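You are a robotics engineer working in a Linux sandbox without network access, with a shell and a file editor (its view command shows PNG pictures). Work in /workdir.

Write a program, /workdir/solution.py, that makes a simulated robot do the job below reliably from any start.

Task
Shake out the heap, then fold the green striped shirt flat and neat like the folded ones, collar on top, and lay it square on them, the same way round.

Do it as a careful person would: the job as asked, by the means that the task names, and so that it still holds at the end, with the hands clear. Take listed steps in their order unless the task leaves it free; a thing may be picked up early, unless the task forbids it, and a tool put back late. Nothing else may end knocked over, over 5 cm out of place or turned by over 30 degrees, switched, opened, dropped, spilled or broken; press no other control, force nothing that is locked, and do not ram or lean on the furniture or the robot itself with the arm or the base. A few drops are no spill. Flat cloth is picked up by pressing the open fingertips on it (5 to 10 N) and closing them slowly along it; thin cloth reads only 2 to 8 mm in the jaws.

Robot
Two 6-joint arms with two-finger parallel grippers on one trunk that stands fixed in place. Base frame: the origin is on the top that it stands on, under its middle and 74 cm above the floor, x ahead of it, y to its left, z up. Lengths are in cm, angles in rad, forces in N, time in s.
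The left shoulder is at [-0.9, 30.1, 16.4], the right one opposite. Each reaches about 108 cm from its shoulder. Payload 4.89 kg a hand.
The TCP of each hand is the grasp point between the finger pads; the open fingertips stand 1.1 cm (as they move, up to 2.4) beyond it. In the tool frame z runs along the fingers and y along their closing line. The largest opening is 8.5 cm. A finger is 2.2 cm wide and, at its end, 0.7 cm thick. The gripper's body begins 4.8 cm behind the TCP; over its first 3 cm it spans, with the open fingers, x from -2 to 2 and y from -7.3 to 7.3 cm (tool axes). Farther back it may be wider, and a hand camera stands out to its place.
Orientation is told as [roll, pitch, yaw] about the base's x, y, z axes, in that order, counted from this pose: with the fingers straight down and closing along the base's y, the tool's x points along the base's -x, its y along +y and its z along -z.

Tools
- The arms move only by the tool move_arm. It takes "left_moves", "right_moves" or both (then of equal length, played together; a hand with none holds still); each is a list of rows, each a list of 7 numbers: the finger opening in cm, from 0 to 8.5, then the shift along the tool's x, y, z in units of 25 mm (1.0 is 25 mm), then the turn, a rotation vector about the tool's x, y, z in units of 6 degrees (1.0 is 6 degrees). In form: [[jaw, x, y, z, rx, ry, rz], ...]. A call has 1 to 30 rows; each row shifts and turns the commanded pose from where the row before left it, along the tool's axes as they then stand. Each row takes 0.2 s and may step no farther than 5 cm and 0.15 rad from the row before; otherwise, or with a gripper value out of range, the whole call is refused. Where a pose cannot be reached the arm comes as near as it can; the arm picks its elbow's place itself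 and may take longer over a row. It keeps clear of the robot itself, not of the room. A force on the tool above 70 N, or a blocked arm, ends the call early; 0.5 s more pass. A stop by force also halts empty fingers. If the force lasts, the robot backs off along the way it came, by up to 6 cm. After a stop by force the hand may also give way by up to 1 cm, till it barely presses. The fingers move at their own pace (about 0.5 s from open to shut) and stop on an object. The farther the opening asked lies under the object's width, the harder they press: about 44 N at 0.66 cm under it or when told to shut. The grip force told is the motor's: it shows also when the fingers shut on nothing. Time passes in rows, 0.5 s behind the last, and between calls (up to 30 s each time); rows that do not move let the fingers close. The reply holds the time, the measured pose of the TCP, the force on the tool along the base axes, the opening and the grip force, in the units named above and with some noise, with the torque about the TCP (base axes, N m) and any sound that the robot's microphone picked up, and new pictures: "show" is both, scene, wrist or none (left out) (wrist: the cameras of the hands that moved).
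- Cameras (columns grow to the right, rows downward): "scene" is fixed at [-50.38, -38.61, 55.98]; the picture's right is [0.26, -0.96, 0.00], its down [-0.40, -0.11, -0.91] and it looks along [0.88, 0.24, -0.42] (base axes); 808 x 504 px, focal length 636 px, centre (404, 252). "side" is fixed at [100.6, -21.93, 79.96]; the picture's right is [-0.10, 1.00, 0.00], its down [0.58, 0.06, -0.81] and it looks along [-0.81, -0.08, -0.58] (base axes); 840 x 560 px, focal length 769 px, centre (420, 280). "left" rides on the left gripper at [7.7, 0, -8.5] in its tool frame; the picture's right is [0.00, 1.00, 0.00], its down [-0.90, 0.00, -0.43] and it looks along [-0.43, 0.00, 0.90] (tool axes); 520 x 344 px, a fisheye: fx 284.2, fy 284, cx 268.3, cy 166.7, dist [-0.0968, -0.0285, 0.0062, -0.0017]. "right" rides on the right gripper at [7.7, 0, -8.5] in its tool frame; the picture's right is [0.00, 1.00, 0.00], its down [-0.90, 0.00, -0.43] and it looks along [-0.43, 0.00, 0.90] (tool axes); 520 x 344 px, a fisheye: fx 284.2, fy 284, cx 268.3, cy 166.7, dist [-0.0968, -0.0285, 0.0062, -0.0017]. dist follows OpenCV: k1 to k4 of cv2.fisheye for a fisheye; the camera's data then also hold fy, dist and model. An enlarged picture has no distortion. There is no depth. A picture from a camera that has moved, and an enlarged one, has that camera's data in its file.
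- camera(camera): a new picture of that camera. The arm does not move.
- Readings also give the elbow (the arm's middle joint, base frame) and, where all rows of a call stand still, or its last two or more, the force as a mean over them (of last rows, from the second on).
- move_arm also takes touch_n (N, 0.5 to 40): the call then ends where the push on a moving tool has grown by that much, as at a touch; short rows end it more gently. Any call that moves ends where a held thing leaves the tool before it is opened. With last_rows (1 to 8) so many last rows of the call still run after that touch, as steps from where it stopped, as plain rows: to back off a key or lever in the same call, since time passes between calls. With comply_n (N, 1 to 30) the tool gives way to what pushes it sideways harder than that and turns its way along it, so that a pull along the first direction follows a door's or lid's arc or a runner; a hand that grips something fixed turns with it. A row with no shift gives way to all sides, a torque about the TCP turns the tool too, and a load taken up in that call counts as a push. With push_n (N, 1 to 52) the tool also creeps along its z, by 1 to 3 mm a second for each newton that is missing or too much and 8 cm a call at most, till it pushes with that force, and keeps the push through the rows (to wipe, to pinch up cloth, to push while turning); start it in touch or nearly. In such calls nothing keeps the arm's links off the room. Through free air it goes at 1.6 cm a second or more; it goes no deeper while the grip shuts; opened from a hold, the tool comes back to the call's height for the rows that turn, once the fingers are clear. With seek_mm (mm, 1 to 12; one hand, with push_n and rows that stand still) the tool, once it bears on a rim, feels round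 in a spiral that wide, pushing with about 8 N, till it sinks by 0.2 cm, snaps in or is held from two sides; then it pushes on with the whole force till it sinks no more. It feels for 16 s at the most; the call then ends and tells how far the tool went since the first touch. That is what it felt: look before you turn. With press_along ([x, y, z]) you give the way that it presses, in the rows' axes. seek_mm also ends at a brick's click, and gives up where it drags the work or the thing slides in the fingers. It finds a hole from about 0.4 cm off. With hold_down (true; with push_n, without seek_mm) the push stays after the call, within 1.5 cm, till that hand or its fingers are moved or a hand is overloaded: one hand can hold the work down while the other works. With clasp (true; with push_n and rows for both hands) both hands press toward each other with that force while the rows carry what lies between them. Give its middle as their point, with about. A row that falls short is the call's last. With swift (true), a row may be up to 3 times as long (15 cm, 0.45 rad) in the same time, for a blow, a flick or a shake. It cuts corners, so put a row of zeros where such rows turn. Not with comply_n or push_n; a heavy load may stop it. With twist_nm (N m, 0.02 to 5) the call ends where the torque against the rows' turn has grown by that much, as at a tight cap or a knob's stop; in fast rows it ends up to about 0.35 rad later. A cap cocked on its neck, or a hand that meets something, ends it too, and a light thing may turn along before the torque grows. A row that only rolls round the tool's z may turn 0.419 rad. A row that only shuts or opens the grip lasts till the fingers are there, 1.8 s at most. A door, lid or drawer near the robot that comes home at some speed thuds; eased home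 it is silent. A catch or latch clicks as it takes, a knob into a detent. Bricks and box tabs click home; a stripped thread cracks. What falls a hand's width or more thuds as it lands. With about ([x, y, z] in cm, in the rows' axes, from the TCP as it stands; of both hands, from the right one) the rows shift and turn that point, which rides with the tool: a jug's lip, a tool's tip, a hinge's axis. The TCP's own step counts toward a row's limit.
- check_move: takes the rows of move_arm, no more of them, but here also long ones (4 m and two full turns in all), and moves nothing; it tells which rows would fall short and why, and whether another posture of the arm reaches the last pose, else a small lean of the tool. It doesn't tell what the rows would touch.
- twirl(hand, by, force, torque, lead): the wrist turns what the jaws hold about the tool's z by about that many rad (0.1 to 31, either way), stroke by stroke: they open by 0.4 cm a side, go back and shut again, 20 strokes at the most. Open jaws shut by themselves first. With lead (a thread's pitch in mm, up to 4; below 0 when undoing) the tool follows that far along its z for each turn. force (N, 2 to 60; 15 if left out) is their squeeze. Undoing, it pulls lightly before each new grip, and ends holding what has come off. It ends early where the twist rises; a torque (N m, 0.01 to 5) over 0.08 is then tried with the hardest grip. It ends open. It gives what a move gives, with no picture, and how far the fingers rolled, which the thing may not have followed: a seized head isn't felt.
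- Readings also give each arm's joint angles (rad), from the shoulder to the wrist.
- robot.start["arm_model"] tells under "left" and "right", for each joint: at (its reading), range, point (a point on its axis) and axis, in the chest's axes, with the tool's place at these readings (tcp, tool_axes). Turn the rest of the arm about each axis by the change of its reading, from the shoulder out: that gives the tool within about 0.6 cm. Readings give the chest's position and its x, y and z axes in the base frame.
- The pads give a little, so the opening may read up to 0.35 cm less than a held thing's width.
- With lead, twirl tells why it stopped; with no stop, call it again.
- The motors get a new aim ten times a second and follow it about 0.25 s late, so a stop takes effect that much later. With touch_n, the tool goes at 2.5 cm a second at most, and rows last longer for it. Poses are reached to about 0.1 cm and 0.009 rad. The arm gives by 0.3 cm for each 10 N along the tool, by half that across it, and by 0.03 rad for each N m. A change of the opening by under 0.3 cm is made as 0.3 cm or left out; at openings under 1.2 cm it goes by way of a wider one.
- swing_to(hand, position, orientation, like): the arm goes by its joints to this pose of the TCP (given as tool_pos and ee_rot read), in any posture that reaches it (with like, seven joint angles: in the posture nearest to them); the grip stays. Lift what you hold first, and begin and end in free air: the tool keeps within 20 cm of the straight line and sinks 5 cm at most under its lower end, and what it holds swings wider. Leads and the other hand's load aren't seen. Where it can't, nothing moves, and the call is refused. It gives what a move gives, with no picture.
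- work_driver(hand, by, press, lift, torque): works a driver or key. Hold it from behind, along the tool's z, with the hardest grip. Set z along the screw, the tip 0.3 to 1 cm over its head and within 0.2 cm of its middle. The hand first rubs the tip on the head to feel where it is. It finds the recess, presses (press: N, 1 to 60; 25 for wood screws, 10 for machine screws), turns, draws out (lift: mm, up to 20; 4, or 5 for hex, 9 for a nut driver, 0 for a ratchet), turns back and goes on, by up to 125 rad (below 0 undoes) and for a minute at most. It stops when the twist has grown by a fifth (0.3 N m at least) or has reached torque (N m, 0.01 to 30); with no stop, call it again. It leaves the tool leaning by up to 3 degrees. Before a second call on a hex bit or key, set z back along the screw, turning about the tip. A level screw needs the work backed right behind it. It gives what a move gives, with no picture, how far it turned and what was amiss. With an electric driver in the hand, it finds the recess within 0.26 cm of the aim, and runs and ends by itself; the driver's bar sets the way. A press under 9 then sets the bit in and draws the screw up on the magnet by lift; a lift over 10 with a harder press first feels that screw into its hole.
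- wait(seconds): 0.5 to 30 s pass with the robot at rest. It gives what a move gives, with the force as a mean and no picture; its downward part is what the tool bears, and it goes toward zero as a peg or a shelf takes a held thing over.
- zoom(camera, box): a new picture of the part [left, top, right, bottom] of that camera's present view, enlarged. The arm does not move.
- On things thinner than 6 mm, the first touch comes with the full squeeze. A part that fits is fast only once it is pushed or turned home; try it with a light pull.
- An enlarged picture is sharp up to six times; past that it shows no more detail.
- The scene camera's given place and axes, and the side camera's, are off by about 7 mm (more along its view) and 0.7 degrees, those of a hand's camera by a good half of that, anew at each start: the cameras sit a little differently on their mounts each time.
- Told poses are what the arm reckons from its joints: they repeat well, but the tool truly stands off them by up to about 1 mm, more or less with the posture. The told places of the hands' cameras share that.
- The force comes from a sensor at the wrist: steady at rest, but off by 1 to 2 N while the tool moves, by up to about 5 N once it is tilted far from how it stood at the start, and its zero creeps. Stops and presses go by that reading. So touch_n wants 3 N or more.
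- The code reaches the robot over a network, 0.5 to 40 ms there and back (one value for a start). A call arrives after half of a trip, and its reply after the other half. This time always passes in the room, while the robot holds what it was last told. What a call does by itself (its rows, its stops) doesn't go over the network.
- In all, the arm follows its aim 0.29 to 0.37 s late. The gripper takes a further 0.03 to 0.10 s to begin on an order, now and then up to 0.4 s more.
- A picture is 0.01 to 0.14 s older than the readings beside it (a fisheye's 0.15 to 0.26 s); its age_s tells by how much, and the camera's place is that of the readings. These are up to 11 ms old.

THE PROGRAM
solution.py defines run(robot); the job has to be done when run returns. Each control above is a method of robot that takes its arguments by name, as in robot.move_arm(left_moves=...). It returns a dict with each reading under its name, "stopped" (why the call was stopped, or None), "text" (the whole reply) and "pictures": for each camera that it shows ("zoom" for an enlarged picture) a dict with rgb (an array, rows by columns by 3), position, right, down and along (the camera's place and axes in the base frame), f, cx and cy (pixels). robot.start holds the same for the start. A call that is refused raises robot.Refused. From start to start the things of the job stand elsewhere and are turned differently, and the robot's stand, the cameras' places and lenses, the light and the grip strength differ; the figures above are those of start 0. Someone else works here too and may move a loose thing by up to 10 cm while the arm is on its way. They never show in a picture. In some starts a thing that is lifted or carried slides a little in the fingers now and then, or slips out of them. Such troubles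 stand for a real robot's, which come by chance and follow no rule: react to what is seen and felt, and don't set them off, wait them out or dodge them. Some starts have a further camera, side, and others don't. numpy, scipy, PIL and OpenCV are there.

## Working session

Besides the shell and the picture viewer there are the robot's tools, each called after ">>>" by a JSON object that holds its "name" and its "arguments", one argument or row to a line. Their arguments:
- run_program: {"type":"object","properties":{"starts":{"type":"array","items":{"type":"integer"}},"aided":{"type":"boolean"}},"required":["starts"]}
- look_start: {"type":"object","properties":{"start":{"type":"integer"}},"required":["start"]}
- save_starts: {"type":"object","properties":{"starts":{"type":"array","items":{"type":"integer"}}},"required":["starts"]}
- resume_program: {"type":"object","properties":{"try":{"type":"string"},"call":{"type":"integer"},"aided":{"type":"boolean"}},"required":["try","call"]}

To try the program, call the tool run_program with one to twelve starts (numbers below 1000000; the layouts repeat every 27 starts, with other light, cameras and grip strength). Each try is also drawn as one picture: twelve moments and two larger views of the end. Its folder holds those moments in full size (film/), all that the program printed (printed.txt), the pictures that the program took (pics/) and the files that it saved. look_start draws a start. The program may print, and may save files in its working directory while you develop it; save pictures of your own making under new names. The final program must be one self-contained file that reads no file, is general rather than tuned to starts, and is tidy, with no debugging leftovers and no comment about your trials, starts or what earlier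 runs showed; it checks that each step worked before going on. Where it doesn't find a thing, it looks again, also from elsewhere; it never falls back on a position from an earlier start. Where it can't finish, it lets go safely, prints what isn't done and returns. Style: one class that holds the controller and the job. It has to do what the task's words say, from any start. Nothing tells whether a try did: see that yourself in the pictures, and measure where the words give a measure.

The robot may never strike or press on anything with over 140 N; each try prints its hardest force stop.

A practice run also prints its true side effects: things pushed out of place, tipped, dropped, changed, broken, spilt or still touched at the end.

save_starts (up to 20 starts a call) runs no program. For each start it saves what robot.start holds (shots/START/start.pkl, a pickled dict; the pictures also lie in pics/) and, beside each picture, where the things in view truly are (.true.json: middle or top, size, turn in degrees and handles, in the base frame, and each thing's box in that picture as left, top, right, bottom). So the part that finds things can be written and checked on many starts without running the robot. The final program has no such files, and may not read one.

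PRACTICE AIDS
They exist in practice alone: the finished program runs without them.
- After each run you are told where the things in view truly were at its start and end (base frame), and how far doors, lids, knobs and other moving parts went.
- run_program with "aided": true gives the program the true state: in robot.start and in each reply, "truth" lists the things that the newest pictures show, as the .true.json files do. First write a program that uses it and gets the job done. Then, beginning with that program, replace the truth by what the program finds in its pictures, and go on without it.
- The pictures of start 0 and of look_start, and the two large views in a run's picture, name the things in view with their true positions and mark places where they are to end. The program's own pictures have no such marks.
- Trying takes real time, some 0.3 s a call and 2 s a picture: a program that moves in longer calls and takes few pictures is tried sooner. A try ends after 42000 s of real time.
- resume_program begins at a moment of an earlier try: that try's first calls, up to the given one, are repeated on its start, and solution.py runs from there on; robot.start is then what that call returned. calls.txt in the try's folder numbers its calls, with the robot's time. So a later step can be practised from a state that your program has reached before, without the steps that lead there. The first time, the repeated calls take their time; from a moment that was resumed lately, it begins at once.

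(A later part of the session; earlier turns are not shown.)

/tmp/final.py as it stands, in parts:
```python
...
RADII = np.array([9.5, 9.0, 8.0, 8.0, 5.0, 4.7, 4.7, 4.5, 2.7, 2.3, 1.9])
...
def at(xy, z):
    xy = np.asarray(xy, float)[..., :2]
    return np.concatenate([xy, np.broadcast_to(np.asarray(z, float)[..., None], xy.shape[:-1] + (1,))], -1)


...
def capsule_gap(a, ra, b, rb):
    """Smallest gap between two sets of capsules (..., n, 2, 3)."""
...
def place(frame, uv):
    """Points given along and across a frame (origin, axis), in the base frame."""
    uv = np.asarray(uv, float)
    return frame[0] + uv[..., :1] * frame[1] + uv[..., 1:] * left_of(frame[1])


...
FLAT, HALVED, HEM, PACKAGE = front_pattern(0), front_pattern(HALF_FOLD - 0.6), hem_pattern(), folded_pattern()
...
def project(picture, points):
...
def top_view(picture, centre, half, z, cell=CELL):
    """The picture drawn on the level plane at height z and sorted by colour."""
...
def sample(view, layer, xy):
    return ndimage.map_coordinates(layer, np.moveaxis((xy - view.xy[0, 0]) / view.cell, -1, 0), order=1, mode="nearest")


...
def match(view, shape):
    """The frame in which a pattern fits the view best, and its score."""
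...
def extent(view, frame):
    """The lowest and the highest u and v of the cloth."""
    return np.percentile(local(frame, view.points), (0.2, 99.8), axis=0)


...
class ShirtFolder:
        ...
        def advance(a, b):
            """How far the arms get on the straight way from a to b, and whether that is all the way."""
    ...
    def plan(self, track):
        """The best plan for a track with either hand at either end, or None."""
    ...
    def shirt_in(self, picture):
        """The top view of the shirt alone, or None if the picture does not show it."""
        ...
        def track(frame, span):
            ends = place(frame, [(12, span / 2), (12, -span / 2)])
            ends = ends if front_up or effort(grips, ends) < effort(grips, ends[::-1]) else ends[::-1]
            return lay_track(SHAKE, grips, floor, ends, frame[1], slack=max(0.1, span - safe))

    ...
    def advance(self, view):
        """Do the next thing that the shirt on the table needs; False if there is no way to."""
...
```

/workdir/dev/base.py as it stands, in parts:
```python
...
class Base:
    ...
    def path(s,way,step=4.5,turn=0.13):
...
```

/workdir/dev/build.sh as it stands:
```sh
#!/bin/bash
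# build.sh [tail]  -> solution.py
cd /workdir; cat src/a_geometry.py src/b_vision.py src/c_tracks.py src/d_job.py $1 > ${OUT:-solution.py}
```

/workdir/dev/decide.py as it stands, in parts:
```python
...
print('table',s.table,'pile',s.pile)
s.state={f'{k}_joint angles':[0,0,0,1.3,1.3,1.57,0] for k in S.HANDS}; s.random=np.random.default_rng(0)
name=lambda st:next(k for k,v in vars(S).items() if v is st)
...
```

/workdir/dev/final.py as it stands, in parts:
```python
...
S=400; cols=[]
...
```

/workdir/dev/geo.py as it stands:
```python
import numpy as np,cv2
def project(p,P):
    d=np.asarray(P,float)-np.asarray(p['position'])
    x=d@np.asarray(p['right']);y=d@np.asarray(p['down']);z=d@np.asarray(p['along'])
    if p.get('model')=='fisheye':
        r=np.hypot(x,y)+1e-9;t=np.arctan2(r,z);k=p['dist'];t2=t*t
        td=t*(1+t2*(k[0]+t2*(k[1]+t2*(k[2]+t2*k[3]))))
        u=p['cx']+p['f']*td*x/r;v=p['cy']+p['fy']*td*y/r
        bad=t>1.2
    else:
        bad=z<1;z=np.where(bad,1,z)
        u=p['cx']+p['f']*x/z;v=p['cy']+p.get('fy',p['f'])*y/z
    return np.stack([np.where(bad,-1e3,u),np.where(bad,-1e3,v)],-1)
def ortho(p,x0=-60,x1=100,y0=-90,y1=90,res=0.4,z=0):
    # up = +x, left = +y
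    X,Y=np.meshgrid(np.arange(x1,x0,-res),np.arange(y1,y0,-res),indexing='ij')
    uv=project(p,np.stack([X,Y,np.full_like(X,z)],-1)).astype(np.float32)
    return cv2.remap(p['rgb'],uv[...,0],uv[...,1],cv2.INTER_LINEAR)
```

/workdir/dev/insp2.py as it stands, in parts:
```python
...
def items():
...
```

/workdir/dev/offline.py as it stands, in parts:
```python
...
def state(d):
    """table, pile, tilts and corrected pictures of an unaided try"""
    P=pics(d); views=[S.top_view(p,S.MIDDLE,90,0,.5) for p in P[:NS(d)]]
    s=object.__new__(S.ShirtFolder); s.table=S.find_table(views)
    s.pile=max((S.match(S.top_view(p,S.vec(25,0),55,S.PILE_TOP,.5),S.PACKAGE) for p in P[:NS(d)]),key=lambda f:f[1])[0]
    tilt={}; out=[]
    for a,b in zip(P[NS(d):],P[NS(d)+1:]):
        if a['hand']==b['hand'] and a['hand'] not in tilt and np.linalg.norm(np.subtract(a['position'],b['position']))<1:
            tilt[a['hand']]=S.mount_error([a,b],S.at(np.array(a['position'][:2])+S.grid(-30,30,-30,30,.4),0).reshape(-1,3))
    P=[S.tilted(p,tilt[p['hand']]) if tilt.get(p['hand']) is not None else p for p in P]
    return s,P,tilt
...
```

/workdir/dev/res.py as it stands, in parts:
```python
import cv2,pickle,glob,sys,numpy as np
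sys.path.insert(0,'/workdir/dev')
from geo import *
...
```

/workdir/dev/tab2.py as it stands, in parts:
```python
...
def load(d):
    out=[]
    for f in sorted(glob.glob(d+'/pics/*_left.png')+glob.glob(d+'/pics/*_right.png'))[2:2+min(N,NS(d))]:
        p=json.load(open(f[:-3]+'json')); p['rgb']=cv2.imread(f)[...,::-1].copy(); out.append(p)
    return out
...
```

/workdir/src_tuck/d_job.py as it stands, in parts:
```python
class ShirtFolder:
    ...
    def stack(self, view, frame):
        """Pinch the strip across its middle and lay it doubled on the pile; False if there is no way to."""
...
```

```bash
cd /workdir && OUT=/tmp/final.py bash dev/build.sh && python dev/seq.py /tmp/s255.jpg 056_start255 056_start261; python dev/seq.py /tmp/s270.jpg 056_start270; awk '{printf "%s %s %s| ", $1,$2,substr($4,1,3)} END{print ""}' runs/056_start255/calls.txt; ls runs/056_start255/pics/*.png | xargs -n1 basename | tr '\n' ' '
```

```text
056_start255 {'left': array([-0., -6.]), 'right': array([5., 1.])}
056_start261 {'left': array([-4., -1.])}
056_start270 {'left': array([-8., -2.]), 'right': array([8., 9.])}
1 2.7 mov| 2 2.7 cam| 3 2.7 cam| 4 4.3 mov| 5 4.3 cam| 6 4.3 cam| 7 9.9 mov| 8 9.9 cam| 9 15.0 mov| 10 15.0 cam| 11 19.2 mov| 12 19.2 cam| 13 28.8 mov| 14 33.1 mov| 15 34.5 mov| 16 36.1 mov| 17 41.1 mov| 18 42.9 mov| 19 44.5 mov| 20 48.5 mov| 21 50.2 mov| 22 57.1 mov| 23 58.5 mov| 24 58.5 cam| 25 64.3 mov| 26 64.3 cam| 27 71.2 mov| 28 75.6 mov| 29 77.0 mov| 30 78.4 mov| 31 79.8 mov| 32 86.4 mov| 33 87.2 mov| 34 92.8 mov| 35 94.5 mov| 36 99.9 mov| 37 99.9 cam| 38 128.8 mov| 39 131.6 mov| 40 136.0 mov| 41 137.4 mov| 42 138.8 mov| 43 140.4 mov| 44 146.4 mov| 45 150.0 mov| 46 151.8 mov| 47 154.7 mov| 48 154.7 cam| 49 161.3 mov| 50 165.7 mov| 51 167.1 mov| 52 168.5 mov| 53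 169.9 mov| 54 171.3 mov| 55 172.9 mov| 56 177.8 mov| 57 178.6 mov| 58 180.2 mov| 59 184.6 mov| 60 186.4 mov| 61 196.3 mov| 62 196.3 cam| 63 203.3 mov| 64 207.6 mov| 65 209.0 mov| 66 210.4 mov| 67 212.4 mov| 68 218.4 mov| 69 223.8 mov| 70 225.6 mov| 71 230.7 mov| 72 230.7 cam| 73 259.3 mov| 74 263.7 mov| 75 265.1 mov| 76 266.5 mov| 77 268.1 mov| 78 274.1 mov| 79 277.9 mov| 80 280.0 mov| 81 282.9 mov| 82 282.9 cam| 83 288.4 mov| 84 292.8 mov| 85 294.2 mov| 86 295.6 mov| 87 297.0 mov| 88 298.6 mov| 89 304.2 mov| 90 305.2 mov| 91 306.8 mov| 92 311.2 mov| 93 313.0 mov| 94 327.9 mov| 95 328.7 mov| 96 328.7 cam| 97 336.5 mov| 98 340.8 mov| 99 342.2 mov| 100 343.6 mov| 101 345.2 mov| 102 349.8 mov| 103 350.9 mov| 104 351.7 mov| 105 353.3 mov| 106 355.1 mov| 107 363.5 mov| 108 364.5 mov| 109 365.5 mov| 110 367.5 mov| 111 367.5 cam| 112 374.1 mov| 113 374.1 cam| 114 377.9 mov| 115 377.9 cam| 116 380.8 mov| 117 380.8 cam| 118 384.1 mov| 119 384.1 cam| 120 390.5 mov| 121 390.5 cam| 122 397.6 mov| 123 397.6 cam| 124 405.1 mov| 125 405.9 mov| 126 405.9 cam| 127 409.2 mov| 128 409.3 cam| 129 412.2 mov| 130 412.2 cam| 131 415.5 mov| 132 415.5 cam| 133 423.3 mov| 134 423.3 cam| 135 431.1 mov| 136 431.9 mov| 137 431.9 cam| 138 437.6 mov| 139 437.6 cam| 140 441.3 mov| 141 441.3 cam| 142 444.2 mov| 143 444.2 cam| 144 448.5 mov| 145 448.5 cam| 146 455.9 mov| 147 459.5 mov| 148 459.5 cam| 
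000_left.png 000_right.png 000_scene.png 000_side.png 002_left.png 003_right.png 005_left.png 006_right.png 009_left.png 012_left.png 014_left.png 031_right.png 034_right.png 050_right.png 065_left.png 082_right.png 094_right.png 106_left.png 123_right.png 140_right.png 142_right.png 144_left.png 146_left.png 149_right.png 151_right.png 153_left.png 157_right.png 159_left.png 161_left.png 163_right.png 165_right.png 169_left.png 171_right.png 173_left.png 175_left.png 177_right.png 181_right.png 
```

View /workdir/runs/056_start255/film.png

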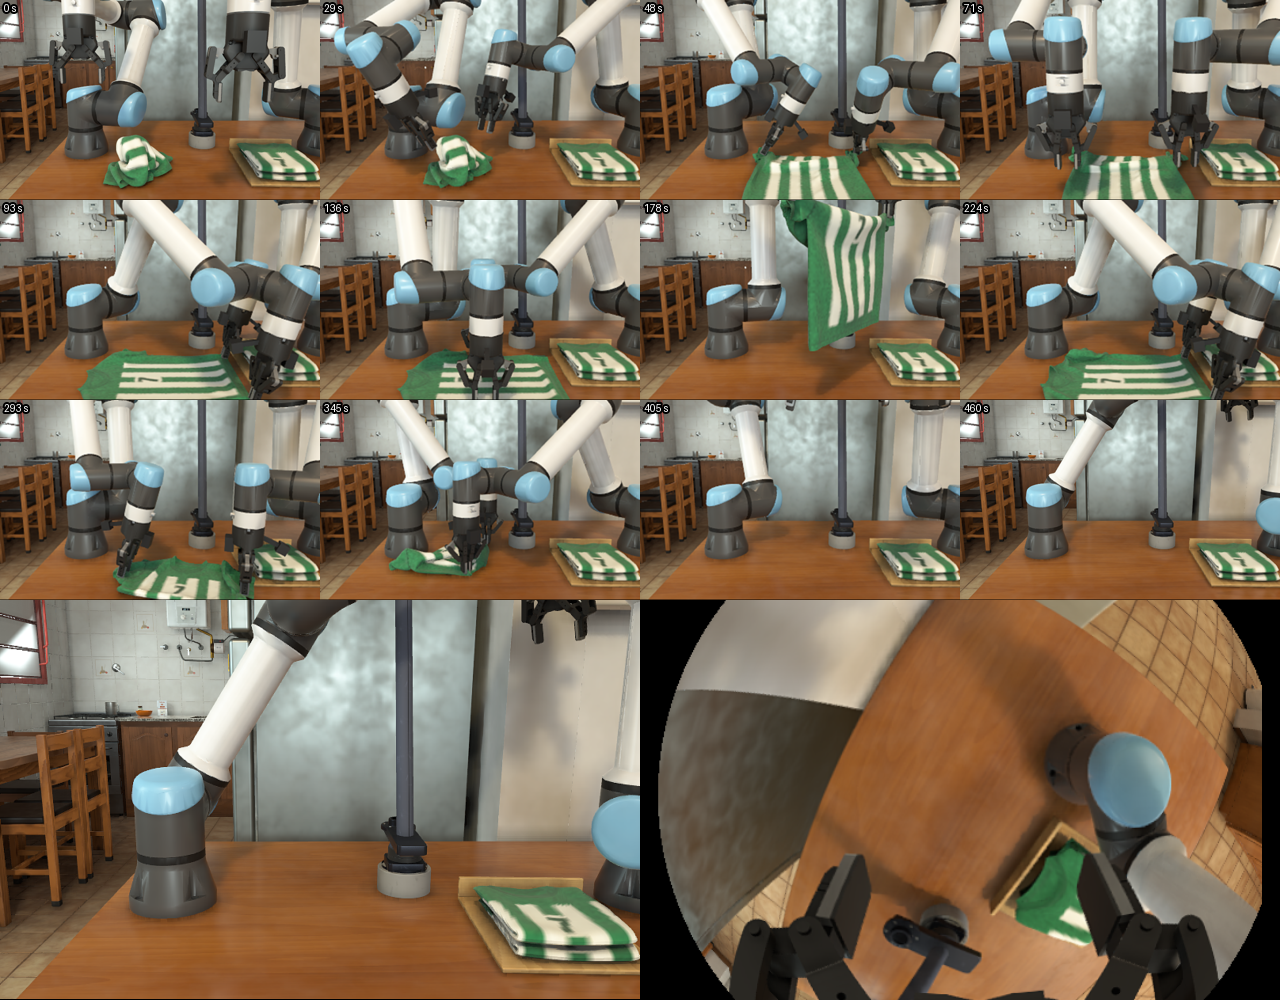

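View /tmp/s255.jpg

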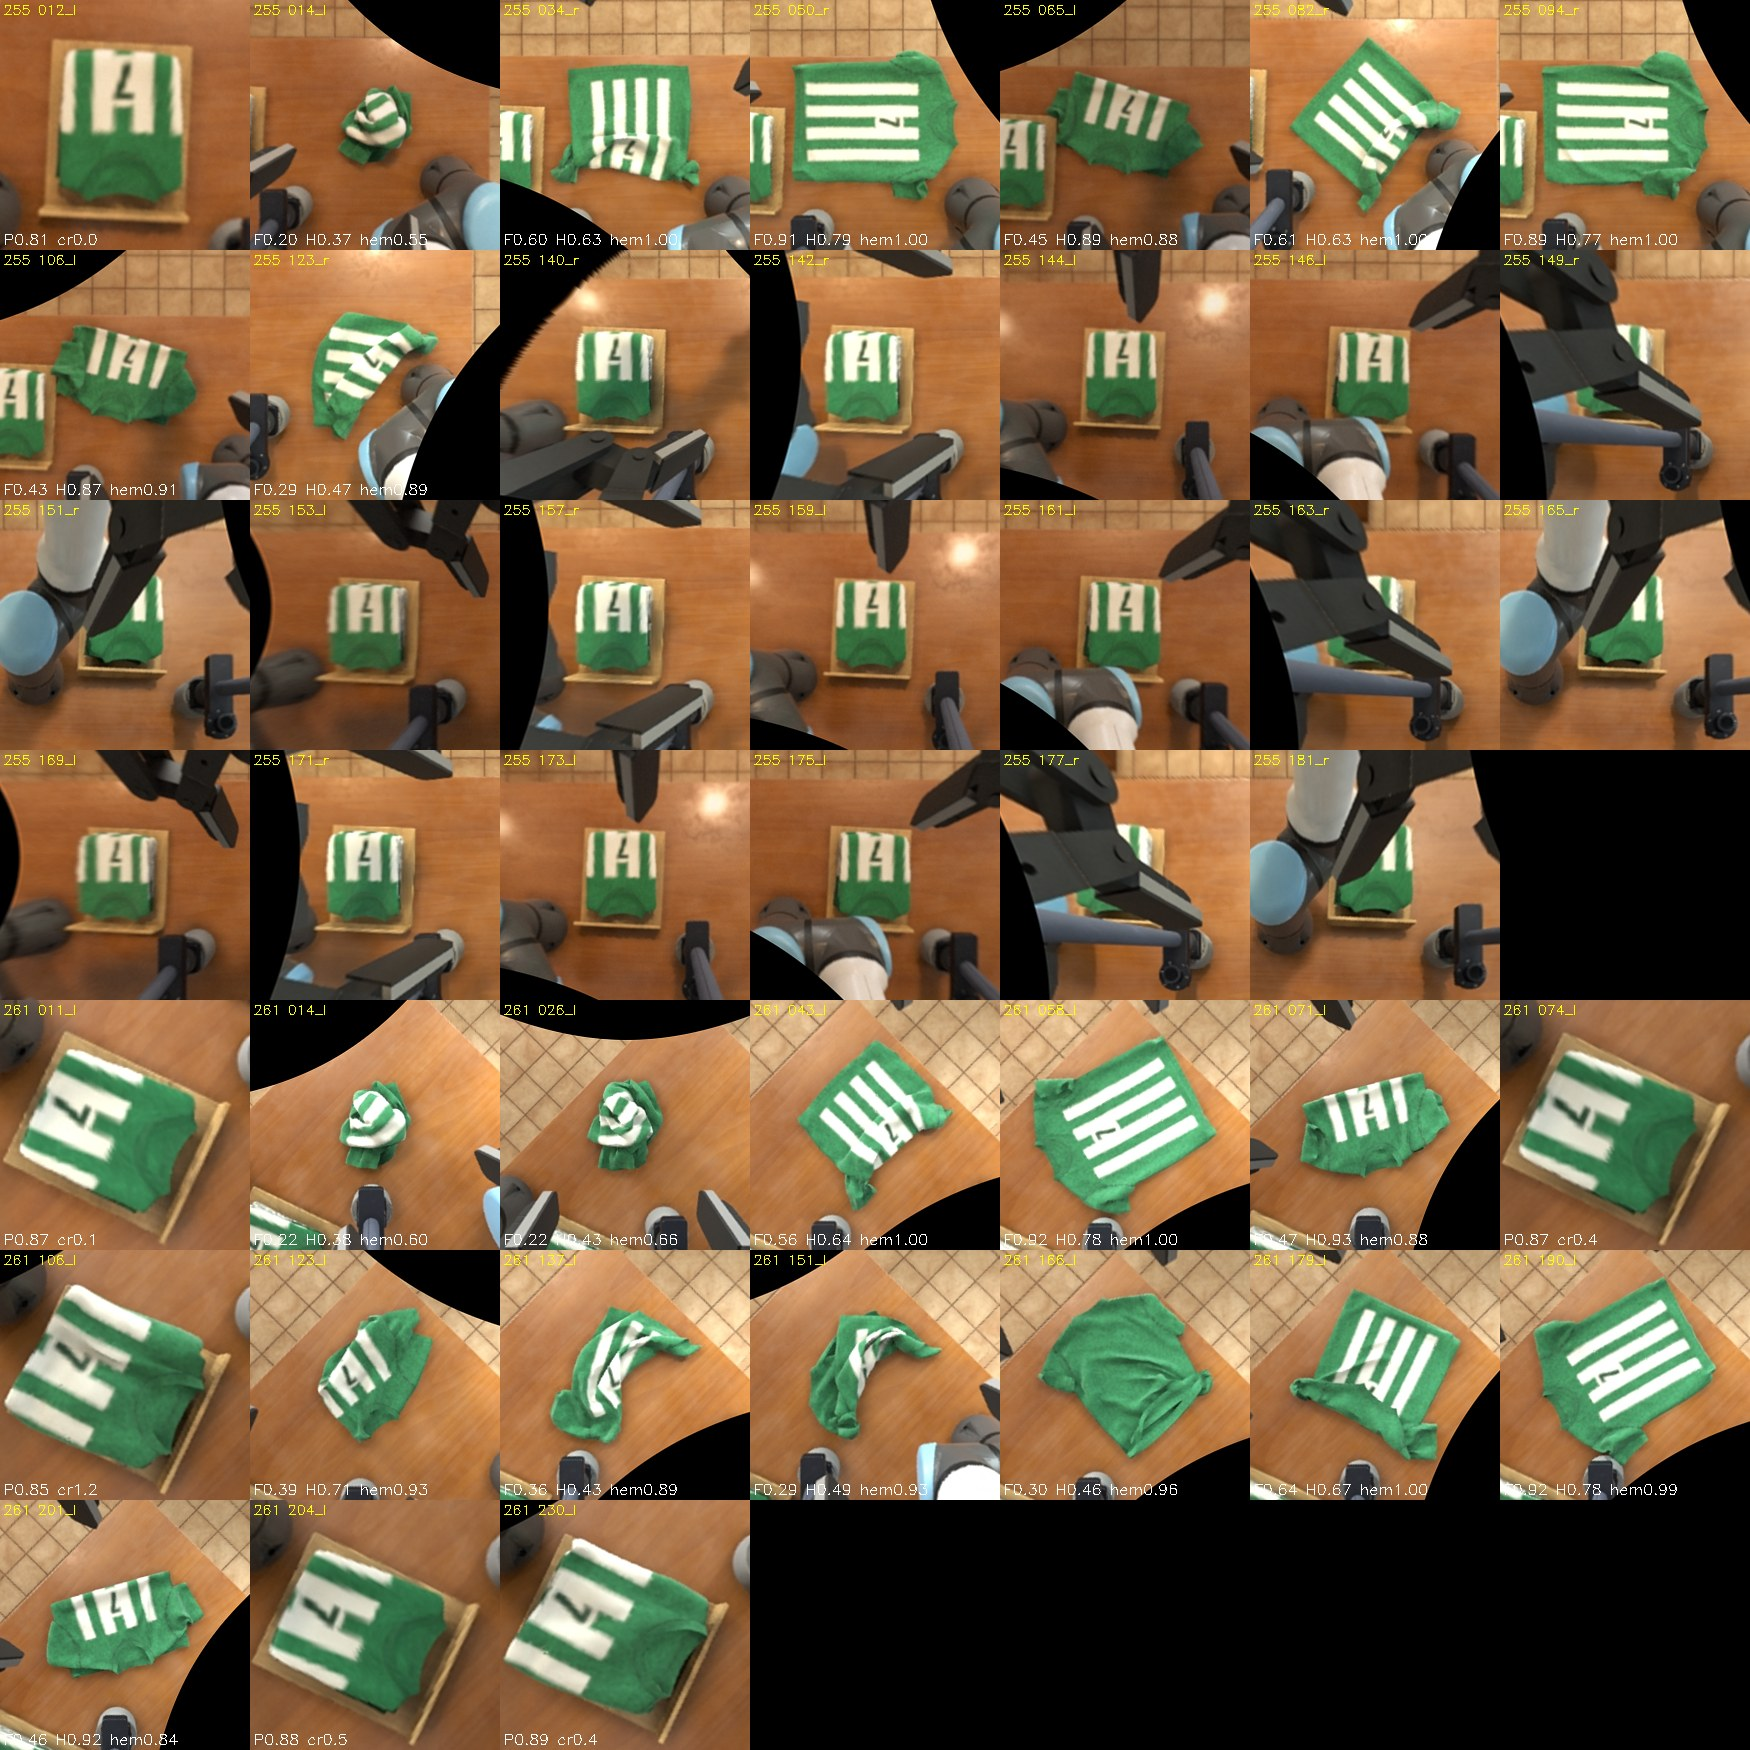

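View /tmp/s270.jpg

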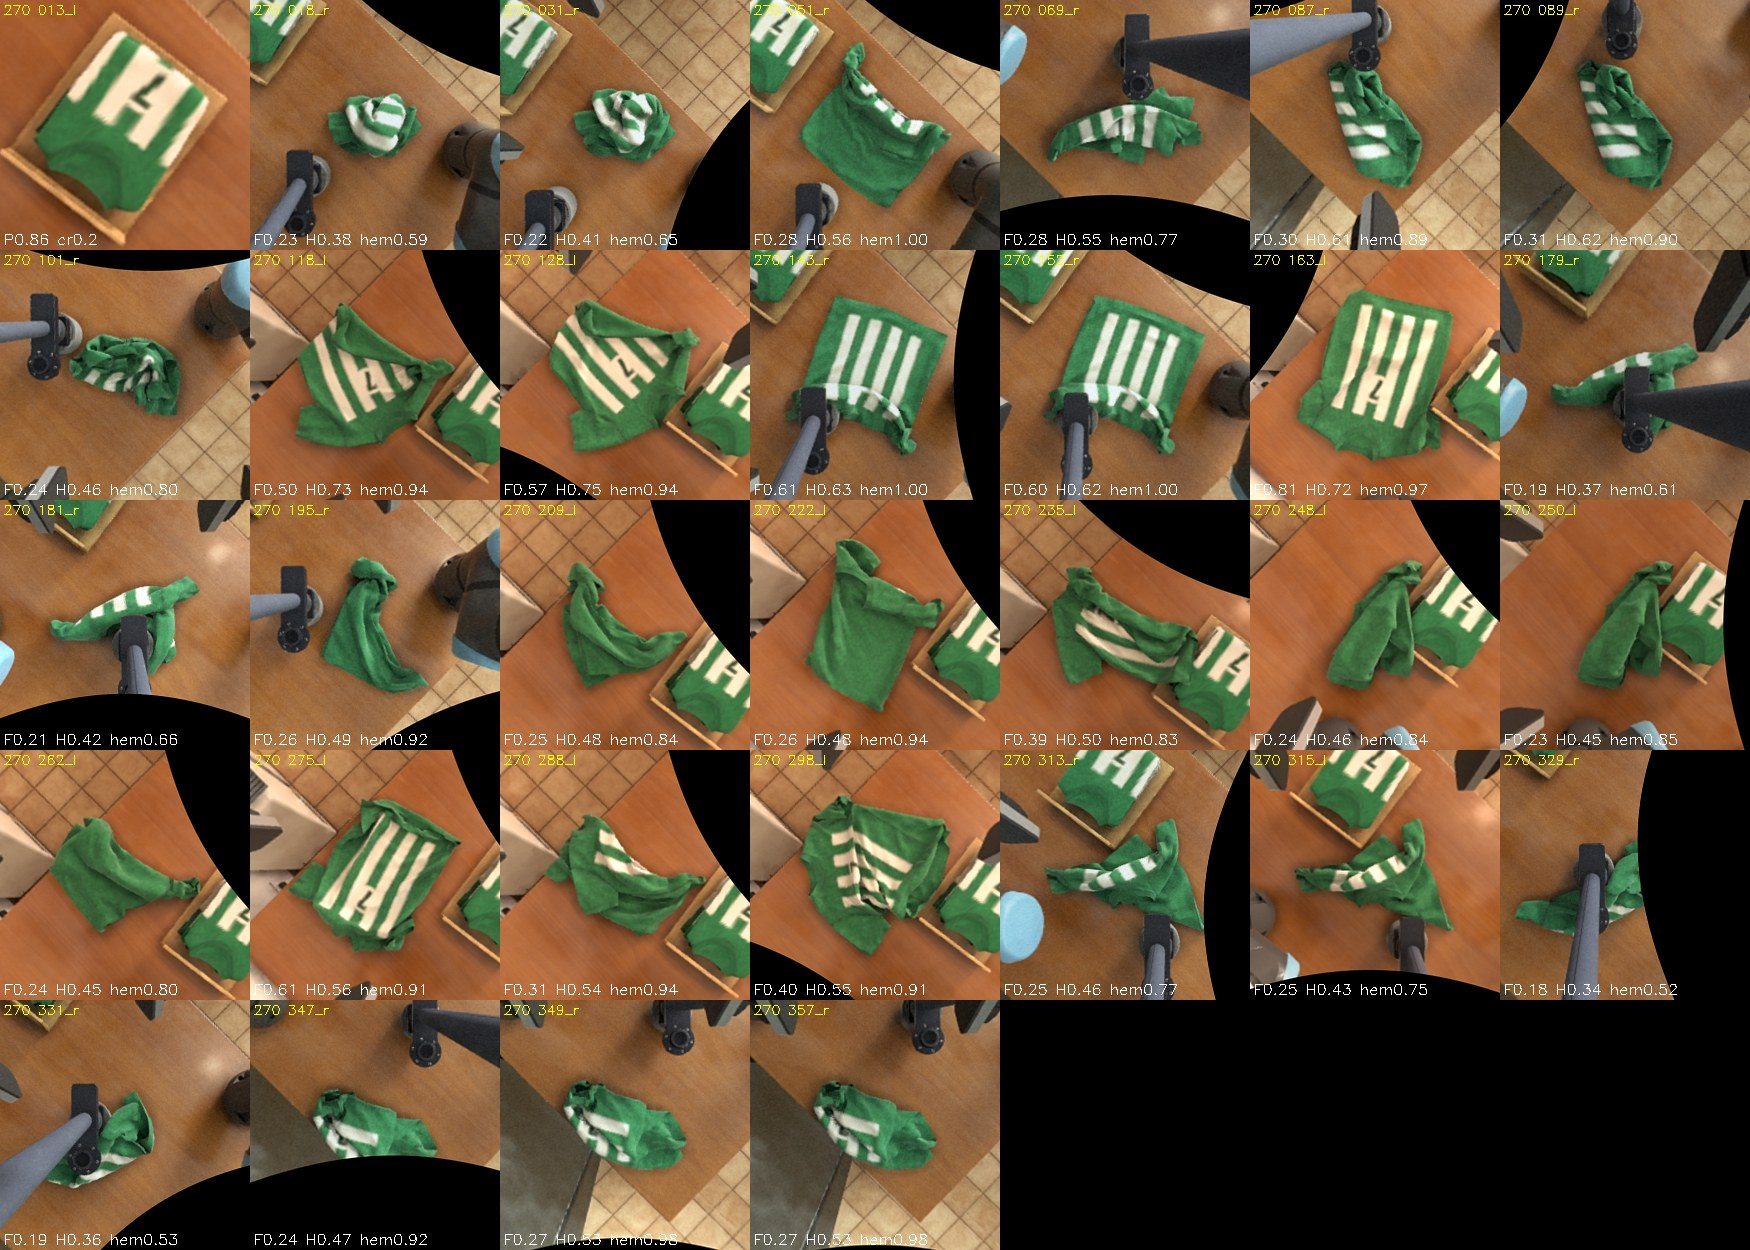

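```bash
cd /workdir && python dev/final.py 056 "254:29.9,28.1,86 256:22,-19,-95 260:24.3,-19.7,-111 261:-10.3,24,156 262:22.4,17.8,66 263:-9.3,23.5,157 264:22.2,17.6,66 266:29.5,23.5,93 267:22.3,20.6,108 276:32.2,24.3,83" /tmp/f056.jpg && python - <<'E'
import cv2; im=cv2.imread('/tmp/f056.jpg'); cv2.imwrite('/tmp/f056.jpg',cv2.resize(im,None,fx=.8,fy=.8,interpolation=cv2.INTER_AREA))
E
OMP_NUM_THREADS=1 python dev/decide.py 056_start255 034:0:SHAKE:1 050:1:SPREAD:0 065:1:HALVE:0 082:1:SHAKE:1 094:2:SPREAD:0 106:2:HALVE:0 123:2:SHAKE:1
```

```text
table (array([5.5, 5.5]), array([1.8369702e-16, 1.0000000e+00])) pile (array([19.28087746, 18.77087145]), array([-0.99864875,  0.05196799]))
034
   spread True 1.4s 
   SPREAD cost 4.8 ['right', 'left']
050
   halve True 22.1s 
   HALVE cost 1.9 ['right', 'left']
065
   shake True 1.3s [[25.1, -28.8], [35.6, 6.3]]
   SHAKE cost 4.9 ['right', 'left']
082
   spread True 0.4s 
   SPREAD cost 2.4 ['right', 'left']
094
   halve True 22.3s 
   HALVE cost 1.8 ['right', 'left']
106
   shake True 1.3s [[25.8, -27.0], [35.2, 4.5]]
   SHAKE cost 3.3 ['right', 'left']
123
   shake True 2.9s [[24.5, -20.3], [-1.0, -13.3]]
   SHAKE cost 5.6 ['left', 'right']
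```

View /tmp/f056.jpg

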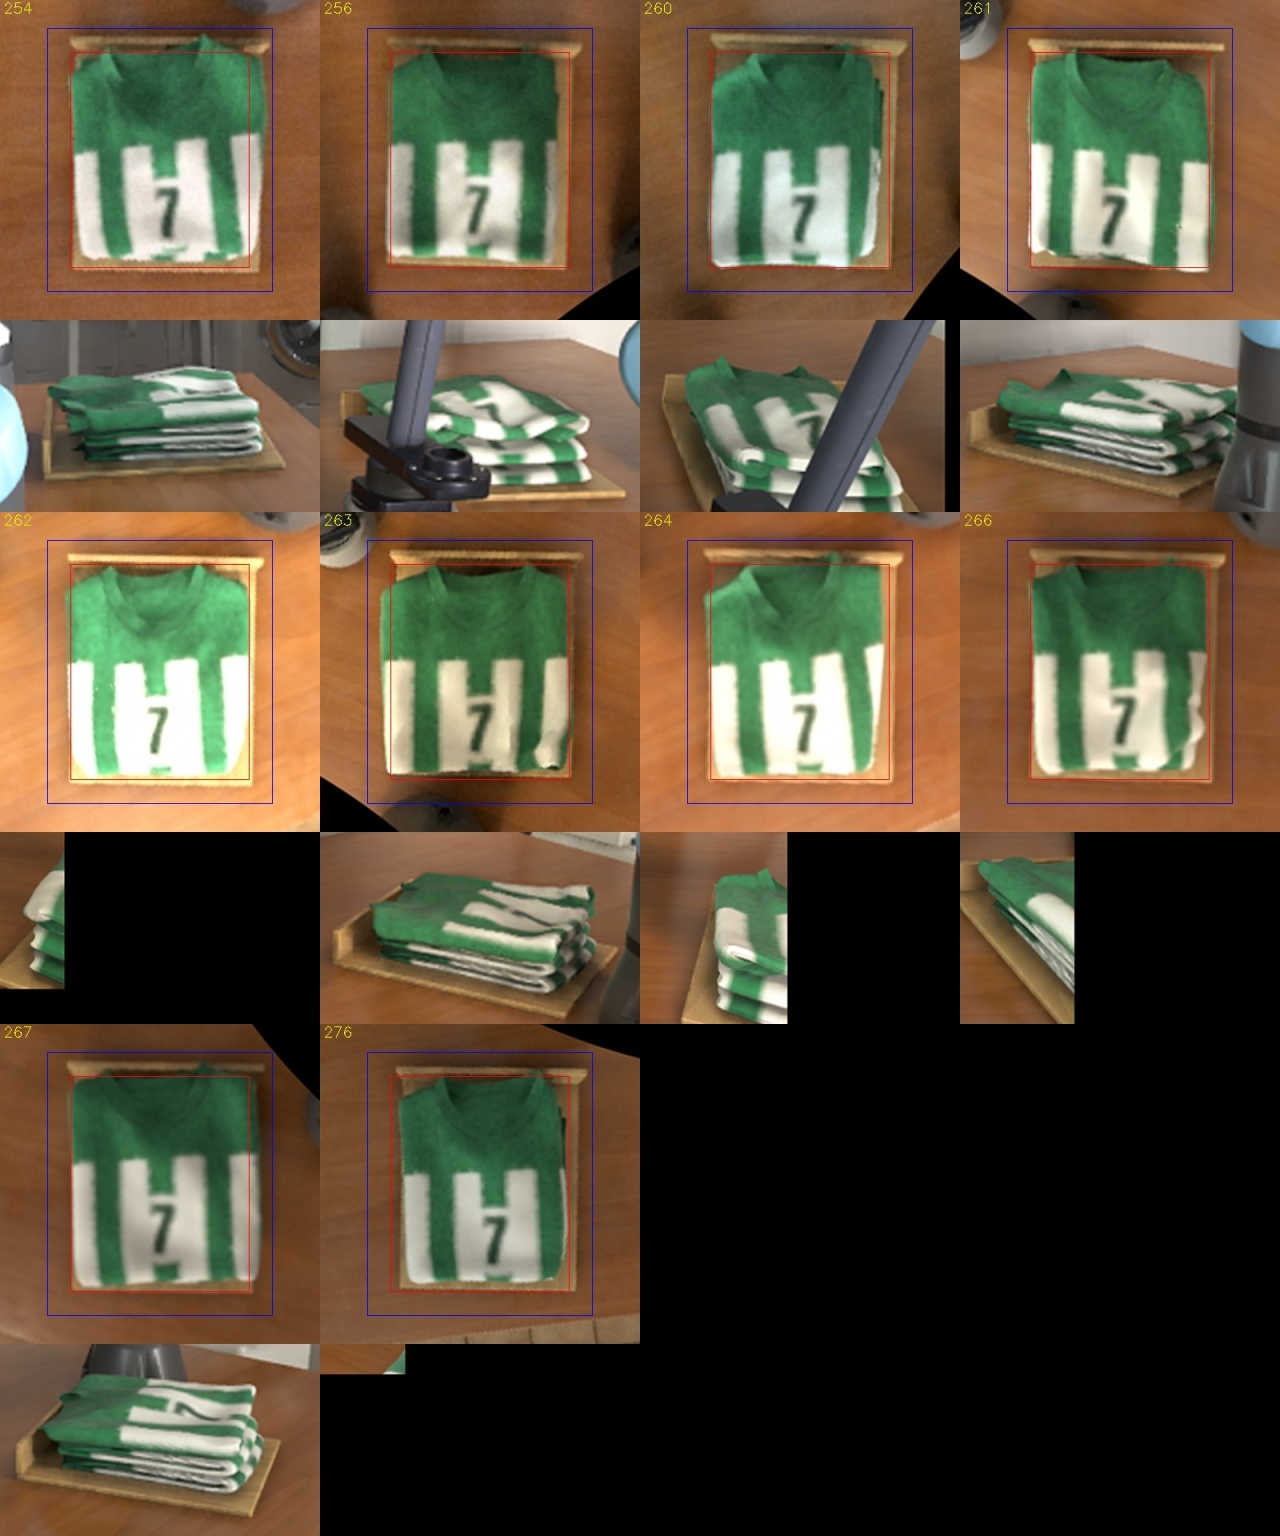

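View /tmp/d.jpg

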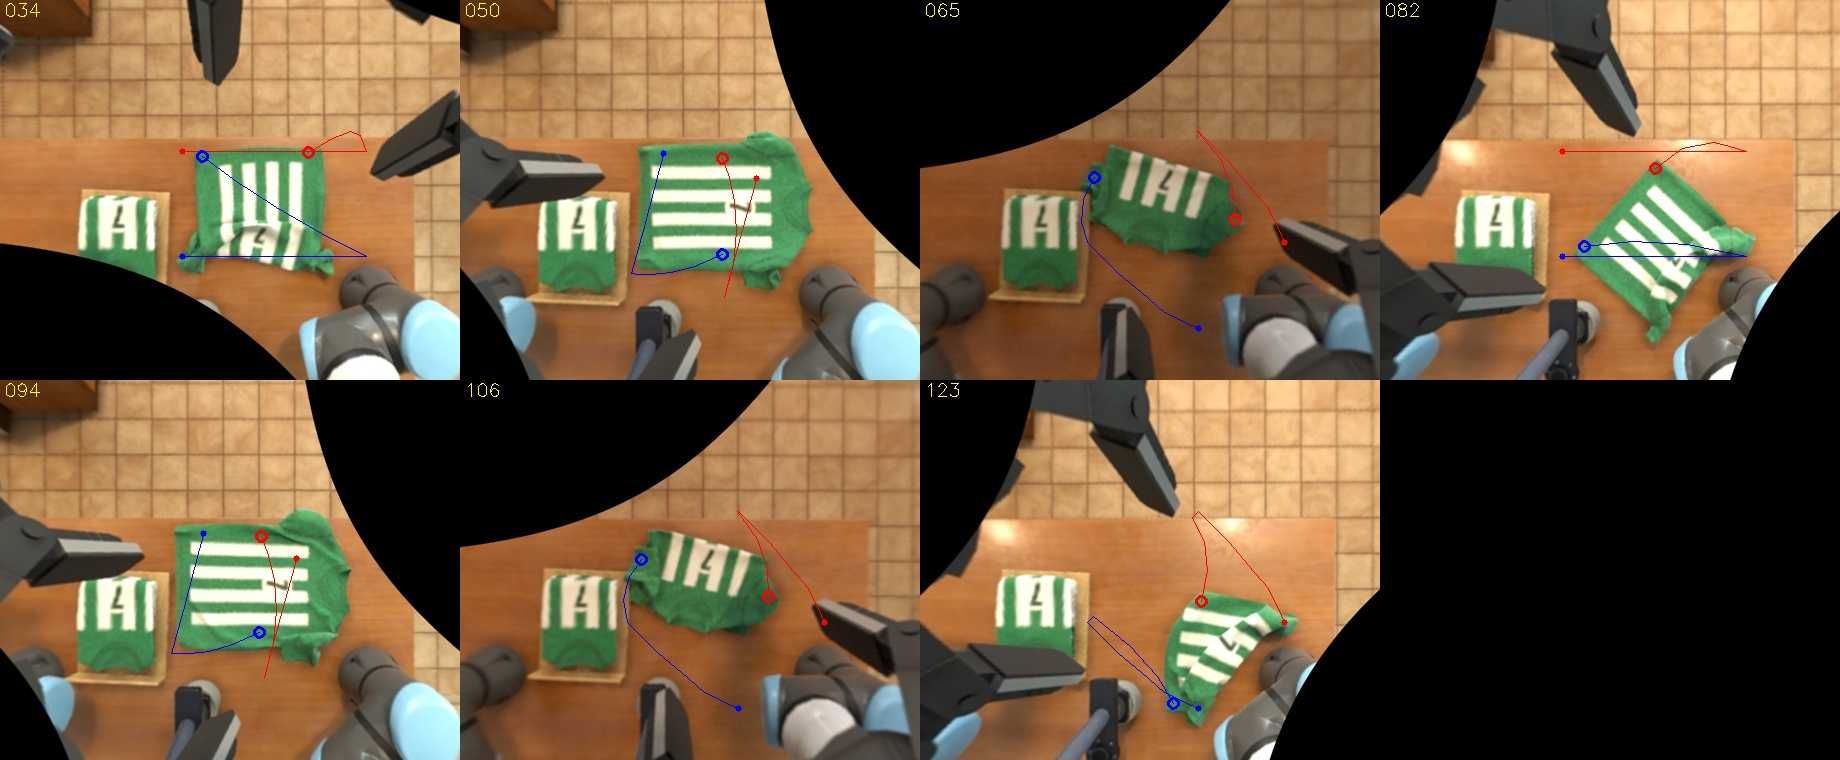

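```bash
cd /workdir && cat > dev/why3.py <<'E'
import sys,time; sys.path.insert(0,'/workdir/dev')
from offline import *
np.set_printoptions(linewidth=200,suppress=True)
s,P,tilt=state('/workdir/runs/056_start255'); s.pile=S.match(S.top_view(P[5],s.pile[0],30,S.PILE_TOP),S.PACKAGE)[0]
s.state={f'{k}_joint angles':[0,0,0,1.3,1.3,1.57,0] for k in S.HANDS}; s.random=np.random.default_rng(0)
get=lambda n:next(p for p in P if p['file'].split('/')[-1].startswith(n))
ims=[]
for n in ('065','106'):
    p=get(n); v=s.shirt_in(p); f,sc=S.match(v,S.HALVED); print(n,sc,S.extent(v,f).round(1).tolist(),np.round(p['position']))
    xy=S.place(f,np.stack(np.meshgrid(np.arange(48,14,-.1),np.arange(26,-26,-.1),indexing='ij'),-1)); u,w=S.project(p,S.at(xy,.5)); im=cv2.remap(p['rgb'],u.astype('f'),w.astype('f'),2)[...,::-1].copy()
    t=S.sample(v,v.tone,xy); m=np.stack([128+127*t]*3,-1).astype('u1')
    xs=S.place(f,S.HALVED.uv)
    for name,wt in S.HALVED.layers.items():
        bad=S.sample(v,getattr(v,name),xs)*np.sign(wt)<0.3
        for q in S.HALVED.uv[bad&(wt!=0)]: cv2.circle(m,(int((26-q[1])*10),int((48-q[0])*10)),2,(0,0,255),-1)
    ims.append(np.hstack([im,m]))
cv2.imwrite('/tmp/h.jpg',np.vstack(ims))
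v=s.shirt_in(get('123')); s.shaken,s.last,s.spreads,s.vain_shakes,s.misses,s.drapes=True,S.SHAKE,2,1,0,0; got=[]
s.take=lambda plan:got.append(plan) and False
s.advance(v); plan=got[0]; W=plan.ways
N='base shoulder upper elbow fore w1 w2 w3 cam knuck fing'.split()
for k in range(len(plan.track.points)):
    a,b=W['right'].links[k],W['left'].links[k]
    g=min((S.capsule_gap(a[i:i+1],S.RADII[i:i+1],b[j:j+1],S.RADII[j:j+1]),N[i],N[j]) for i in range(11) for j in range(11))
    o=min((S.capsule_gap(a[i:i+1],S.RADII[i:i+1],a[j:j+1],S.RADII[j:j+1]),N[i],N[j]) for i in range(7,11) for j in range(5))
    pp=min((S.capsule_gap(a[i:i+1],S.RADII[i:i+1],S.POST,S.POST_RADII),N[i]) for i in range(3,11))
    print(k,'H'*(k==plan.track.hang),plan.track.points[k].round().tolist(),'span %.0f'%np.linalg.norm(np.subtract(*plan.track.points[k])),'mutual %.1f %s/%s'%g,'own %.1f %s/%s'%o,'post %.1f %s'%pp,W['right'].q[k].round(1),W['left'].q[k].round(1))
E
OMP_NUM_THREADS=1 python dev/why3.py; python - <<'E'
import json
for n in ('140_right','142_right'):
    print(json.load(open(f'/workdir/runs/056_start255/pics/{n}.json'))['position'])
E
```

```text
065 0.8897582917909697 [[21.3, -19.1], [43.0, 20.8]] [30. -9. 58.]
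106 0.8655047951315398 [[21.0, -18.0], [42.9, 18.9]] [30. -9. 58.]
0  [[25.0, -20.0, 10.0], [-1.0, -13.0, 10.0]] span 26 mutual 5.8 w1/w2 own 6.7 w3/fore post 3.4 knuck [ 1.3 -0.5  2.5  2.   1.6 -1.5] [1.1 0.5 1.6 2.  1.6 1.6]
1  [[25.0, -20.0, 0.0], [-1.0, -13.0, 0.0]] span 26 mutual 5.8 w1/w2 own 6.7 w3/fore post 2.5 knuck [ 1.3 -0.2  2.7  2.5  1.6 -1.5] [1.1 0.6 1.7 2.3 1.6 1.6]
2  [[25.0, -20.0, 5.0], [-1.0, -13.0, 5.0]] span 26 mutual 5.8 w1/w2 own 6.7 w3/fore post 3.2 knuck [ 1.3 -0.3  2.6  2.2  1.6 -1.5] [1.1 0.5 1.6 2.2 1.6 1.6]
3  [[25.0, -20.0, 19.0], [-1.0, -13.0, 19.0]] span 26 mutual 7.2 w1/w2 own 6.7 w3/fore post 2.4 knuck [ 1.3 -0.4  2.2  1.6  1.6 -1.5] [1.  0.4 1.5 1.9 1.3 1.5]
4  [[25.0, -20.0, 32.0], [-1.0, -13.0, 32.0]] span 26 mutual 7.2 w1/w2 own 6.7 w3/fore post 3.6 cam [ 1.3 -0.4  1.8  1.2  1.6 -1.5] [1.  0.3 1.2 1.5 1.3 1.5]
5  [[25.0, -20.0, 45.0], [-1.0, -13.0, 45.0]] span 26 mutual 7.2 w1/w2 own 6.7 w3/fore post 4.8 cam [ 1.3 -0.3  1.4  0.9  1.6 -1.5] [1.  0.4 0.8 1.1 1.3 1.5]
6  [[32.0, -22.0, 45.0], [6.0, -9.0, 45.0]] span 29 mutual 6.6 w1/w2 own 6.7 w3/fore post 8.2 cam [ 1.2 -0.4  1.5  1.2  1.6 -1.6] [1.  0.6 0.4 1.  1.6 1.3]
7  [[40.0, -21.0, 45.0], [13.0, -3.0, 45.0]] span 32 mutual 6.9 w1/w2 own 6.7 w3/fore post 14.0 cam [ 1.  -0.2  1.4  1.2  1.6 -1.5] [0.8 0.4 0.8 1.5 1.4 1. ]
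8 H [[46.0, -18.0, 45.0], [21.0, 7.0, 45.0]] span 35 mutual 6.1 cam/w2 own 6.7 w3/fore post 19.6 w2 [ 1.   0.   1.2  1.2  1.6 -1.4] [0.6 0.3 1.1 1.7 1.2 0.7]
9  [[47.0, -20.0, 45.0], [19.0, 8.0, 45.0]] span 39 mutual 2.1 cam/elbow own 6.7 w3/fore post 18.5 w2 [ 1.   0.1  1.2  1.2  1.6 -1.3] [0.7 0.3 1.  1.7 1.2 0.7]
10  [[47.0, -20.0, 35.0], [19.0, 8.0, 35.0]] span 39 mutual 5.2 cam/upper own 6.7 w3/fore post 17.2 w2 [ 1.   0.   1.5  1.5  1.6 -1.3] [0.7 0.3 1.3 2.  1.2 0.7]
11  [[39.0, -27.0, 27.0], [12.0, 0.0, 27.0]] span 39 mutual 3.6 w1/w2 own 6.7 w3/fore post 8.7 knuck [ 1.1 -0.2  1.9  1.7  1.6 -1.2] [0.9 0.5 1.1 1.9 1.4 0.9]
12  [[34.0, -32.0, 19.0], [7.0, -5.0, 19.0]] span 38 mutual 6.0 w3/elbow own 6.7 w3/fore post 2.5 cam [ 1.2 -0.3  2.2  1.9  1.6 -1.2] [0.9 0.7 1.1 1.8 1.2 0.9]
13  [[28.0, -37.0, 11.0], [2.0, -11.0, 11.0]] span 37 mutual 5.8 w3/elbow own 6.7 w3/fore post 2.0 cam [ 1.3 -0.4  2.4  2.   1.6 -1.1] [1.1 0.9 0.7 1.5 1.3 1. ]
14  [[21.0, -40.0, 4.0], [-1.0, -18.0, 4.0]] span 32 mutual 2.7 base/cam own 6.5 w3/fore post 5.2 w3 [ 1.5 -0.3  2.5  2.1  1.8 -0.8] [1.1 1.1 0.6 1.5 1.1 1. ]
15  [[19.0, -41.0, 2.0], [-2.0, -20.0, 2.0]] span 30 mutual 3.1 base/fing own 6.5 w3/fore post 7.4 w3 [ 1.6 -0.3  2.6  2.2  1.8 -0.8] [1.  1.3 0.5 1.1 0.7 0.5]
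16  [[19.0, -41.0, 10.0], [-2.0, -20.0, 10.0]] span 30 mutual 3.1 base/fing own 6.5 w3/fore post 7.1 w3 [ 1.6 -0.4  2.5  1.8  1.8 -0.8] [1.  1.2 0.4 1.  0.7 0.5]
[17.48, -15.71, 48.12]
[25.51, -24.32, 58.09]
```

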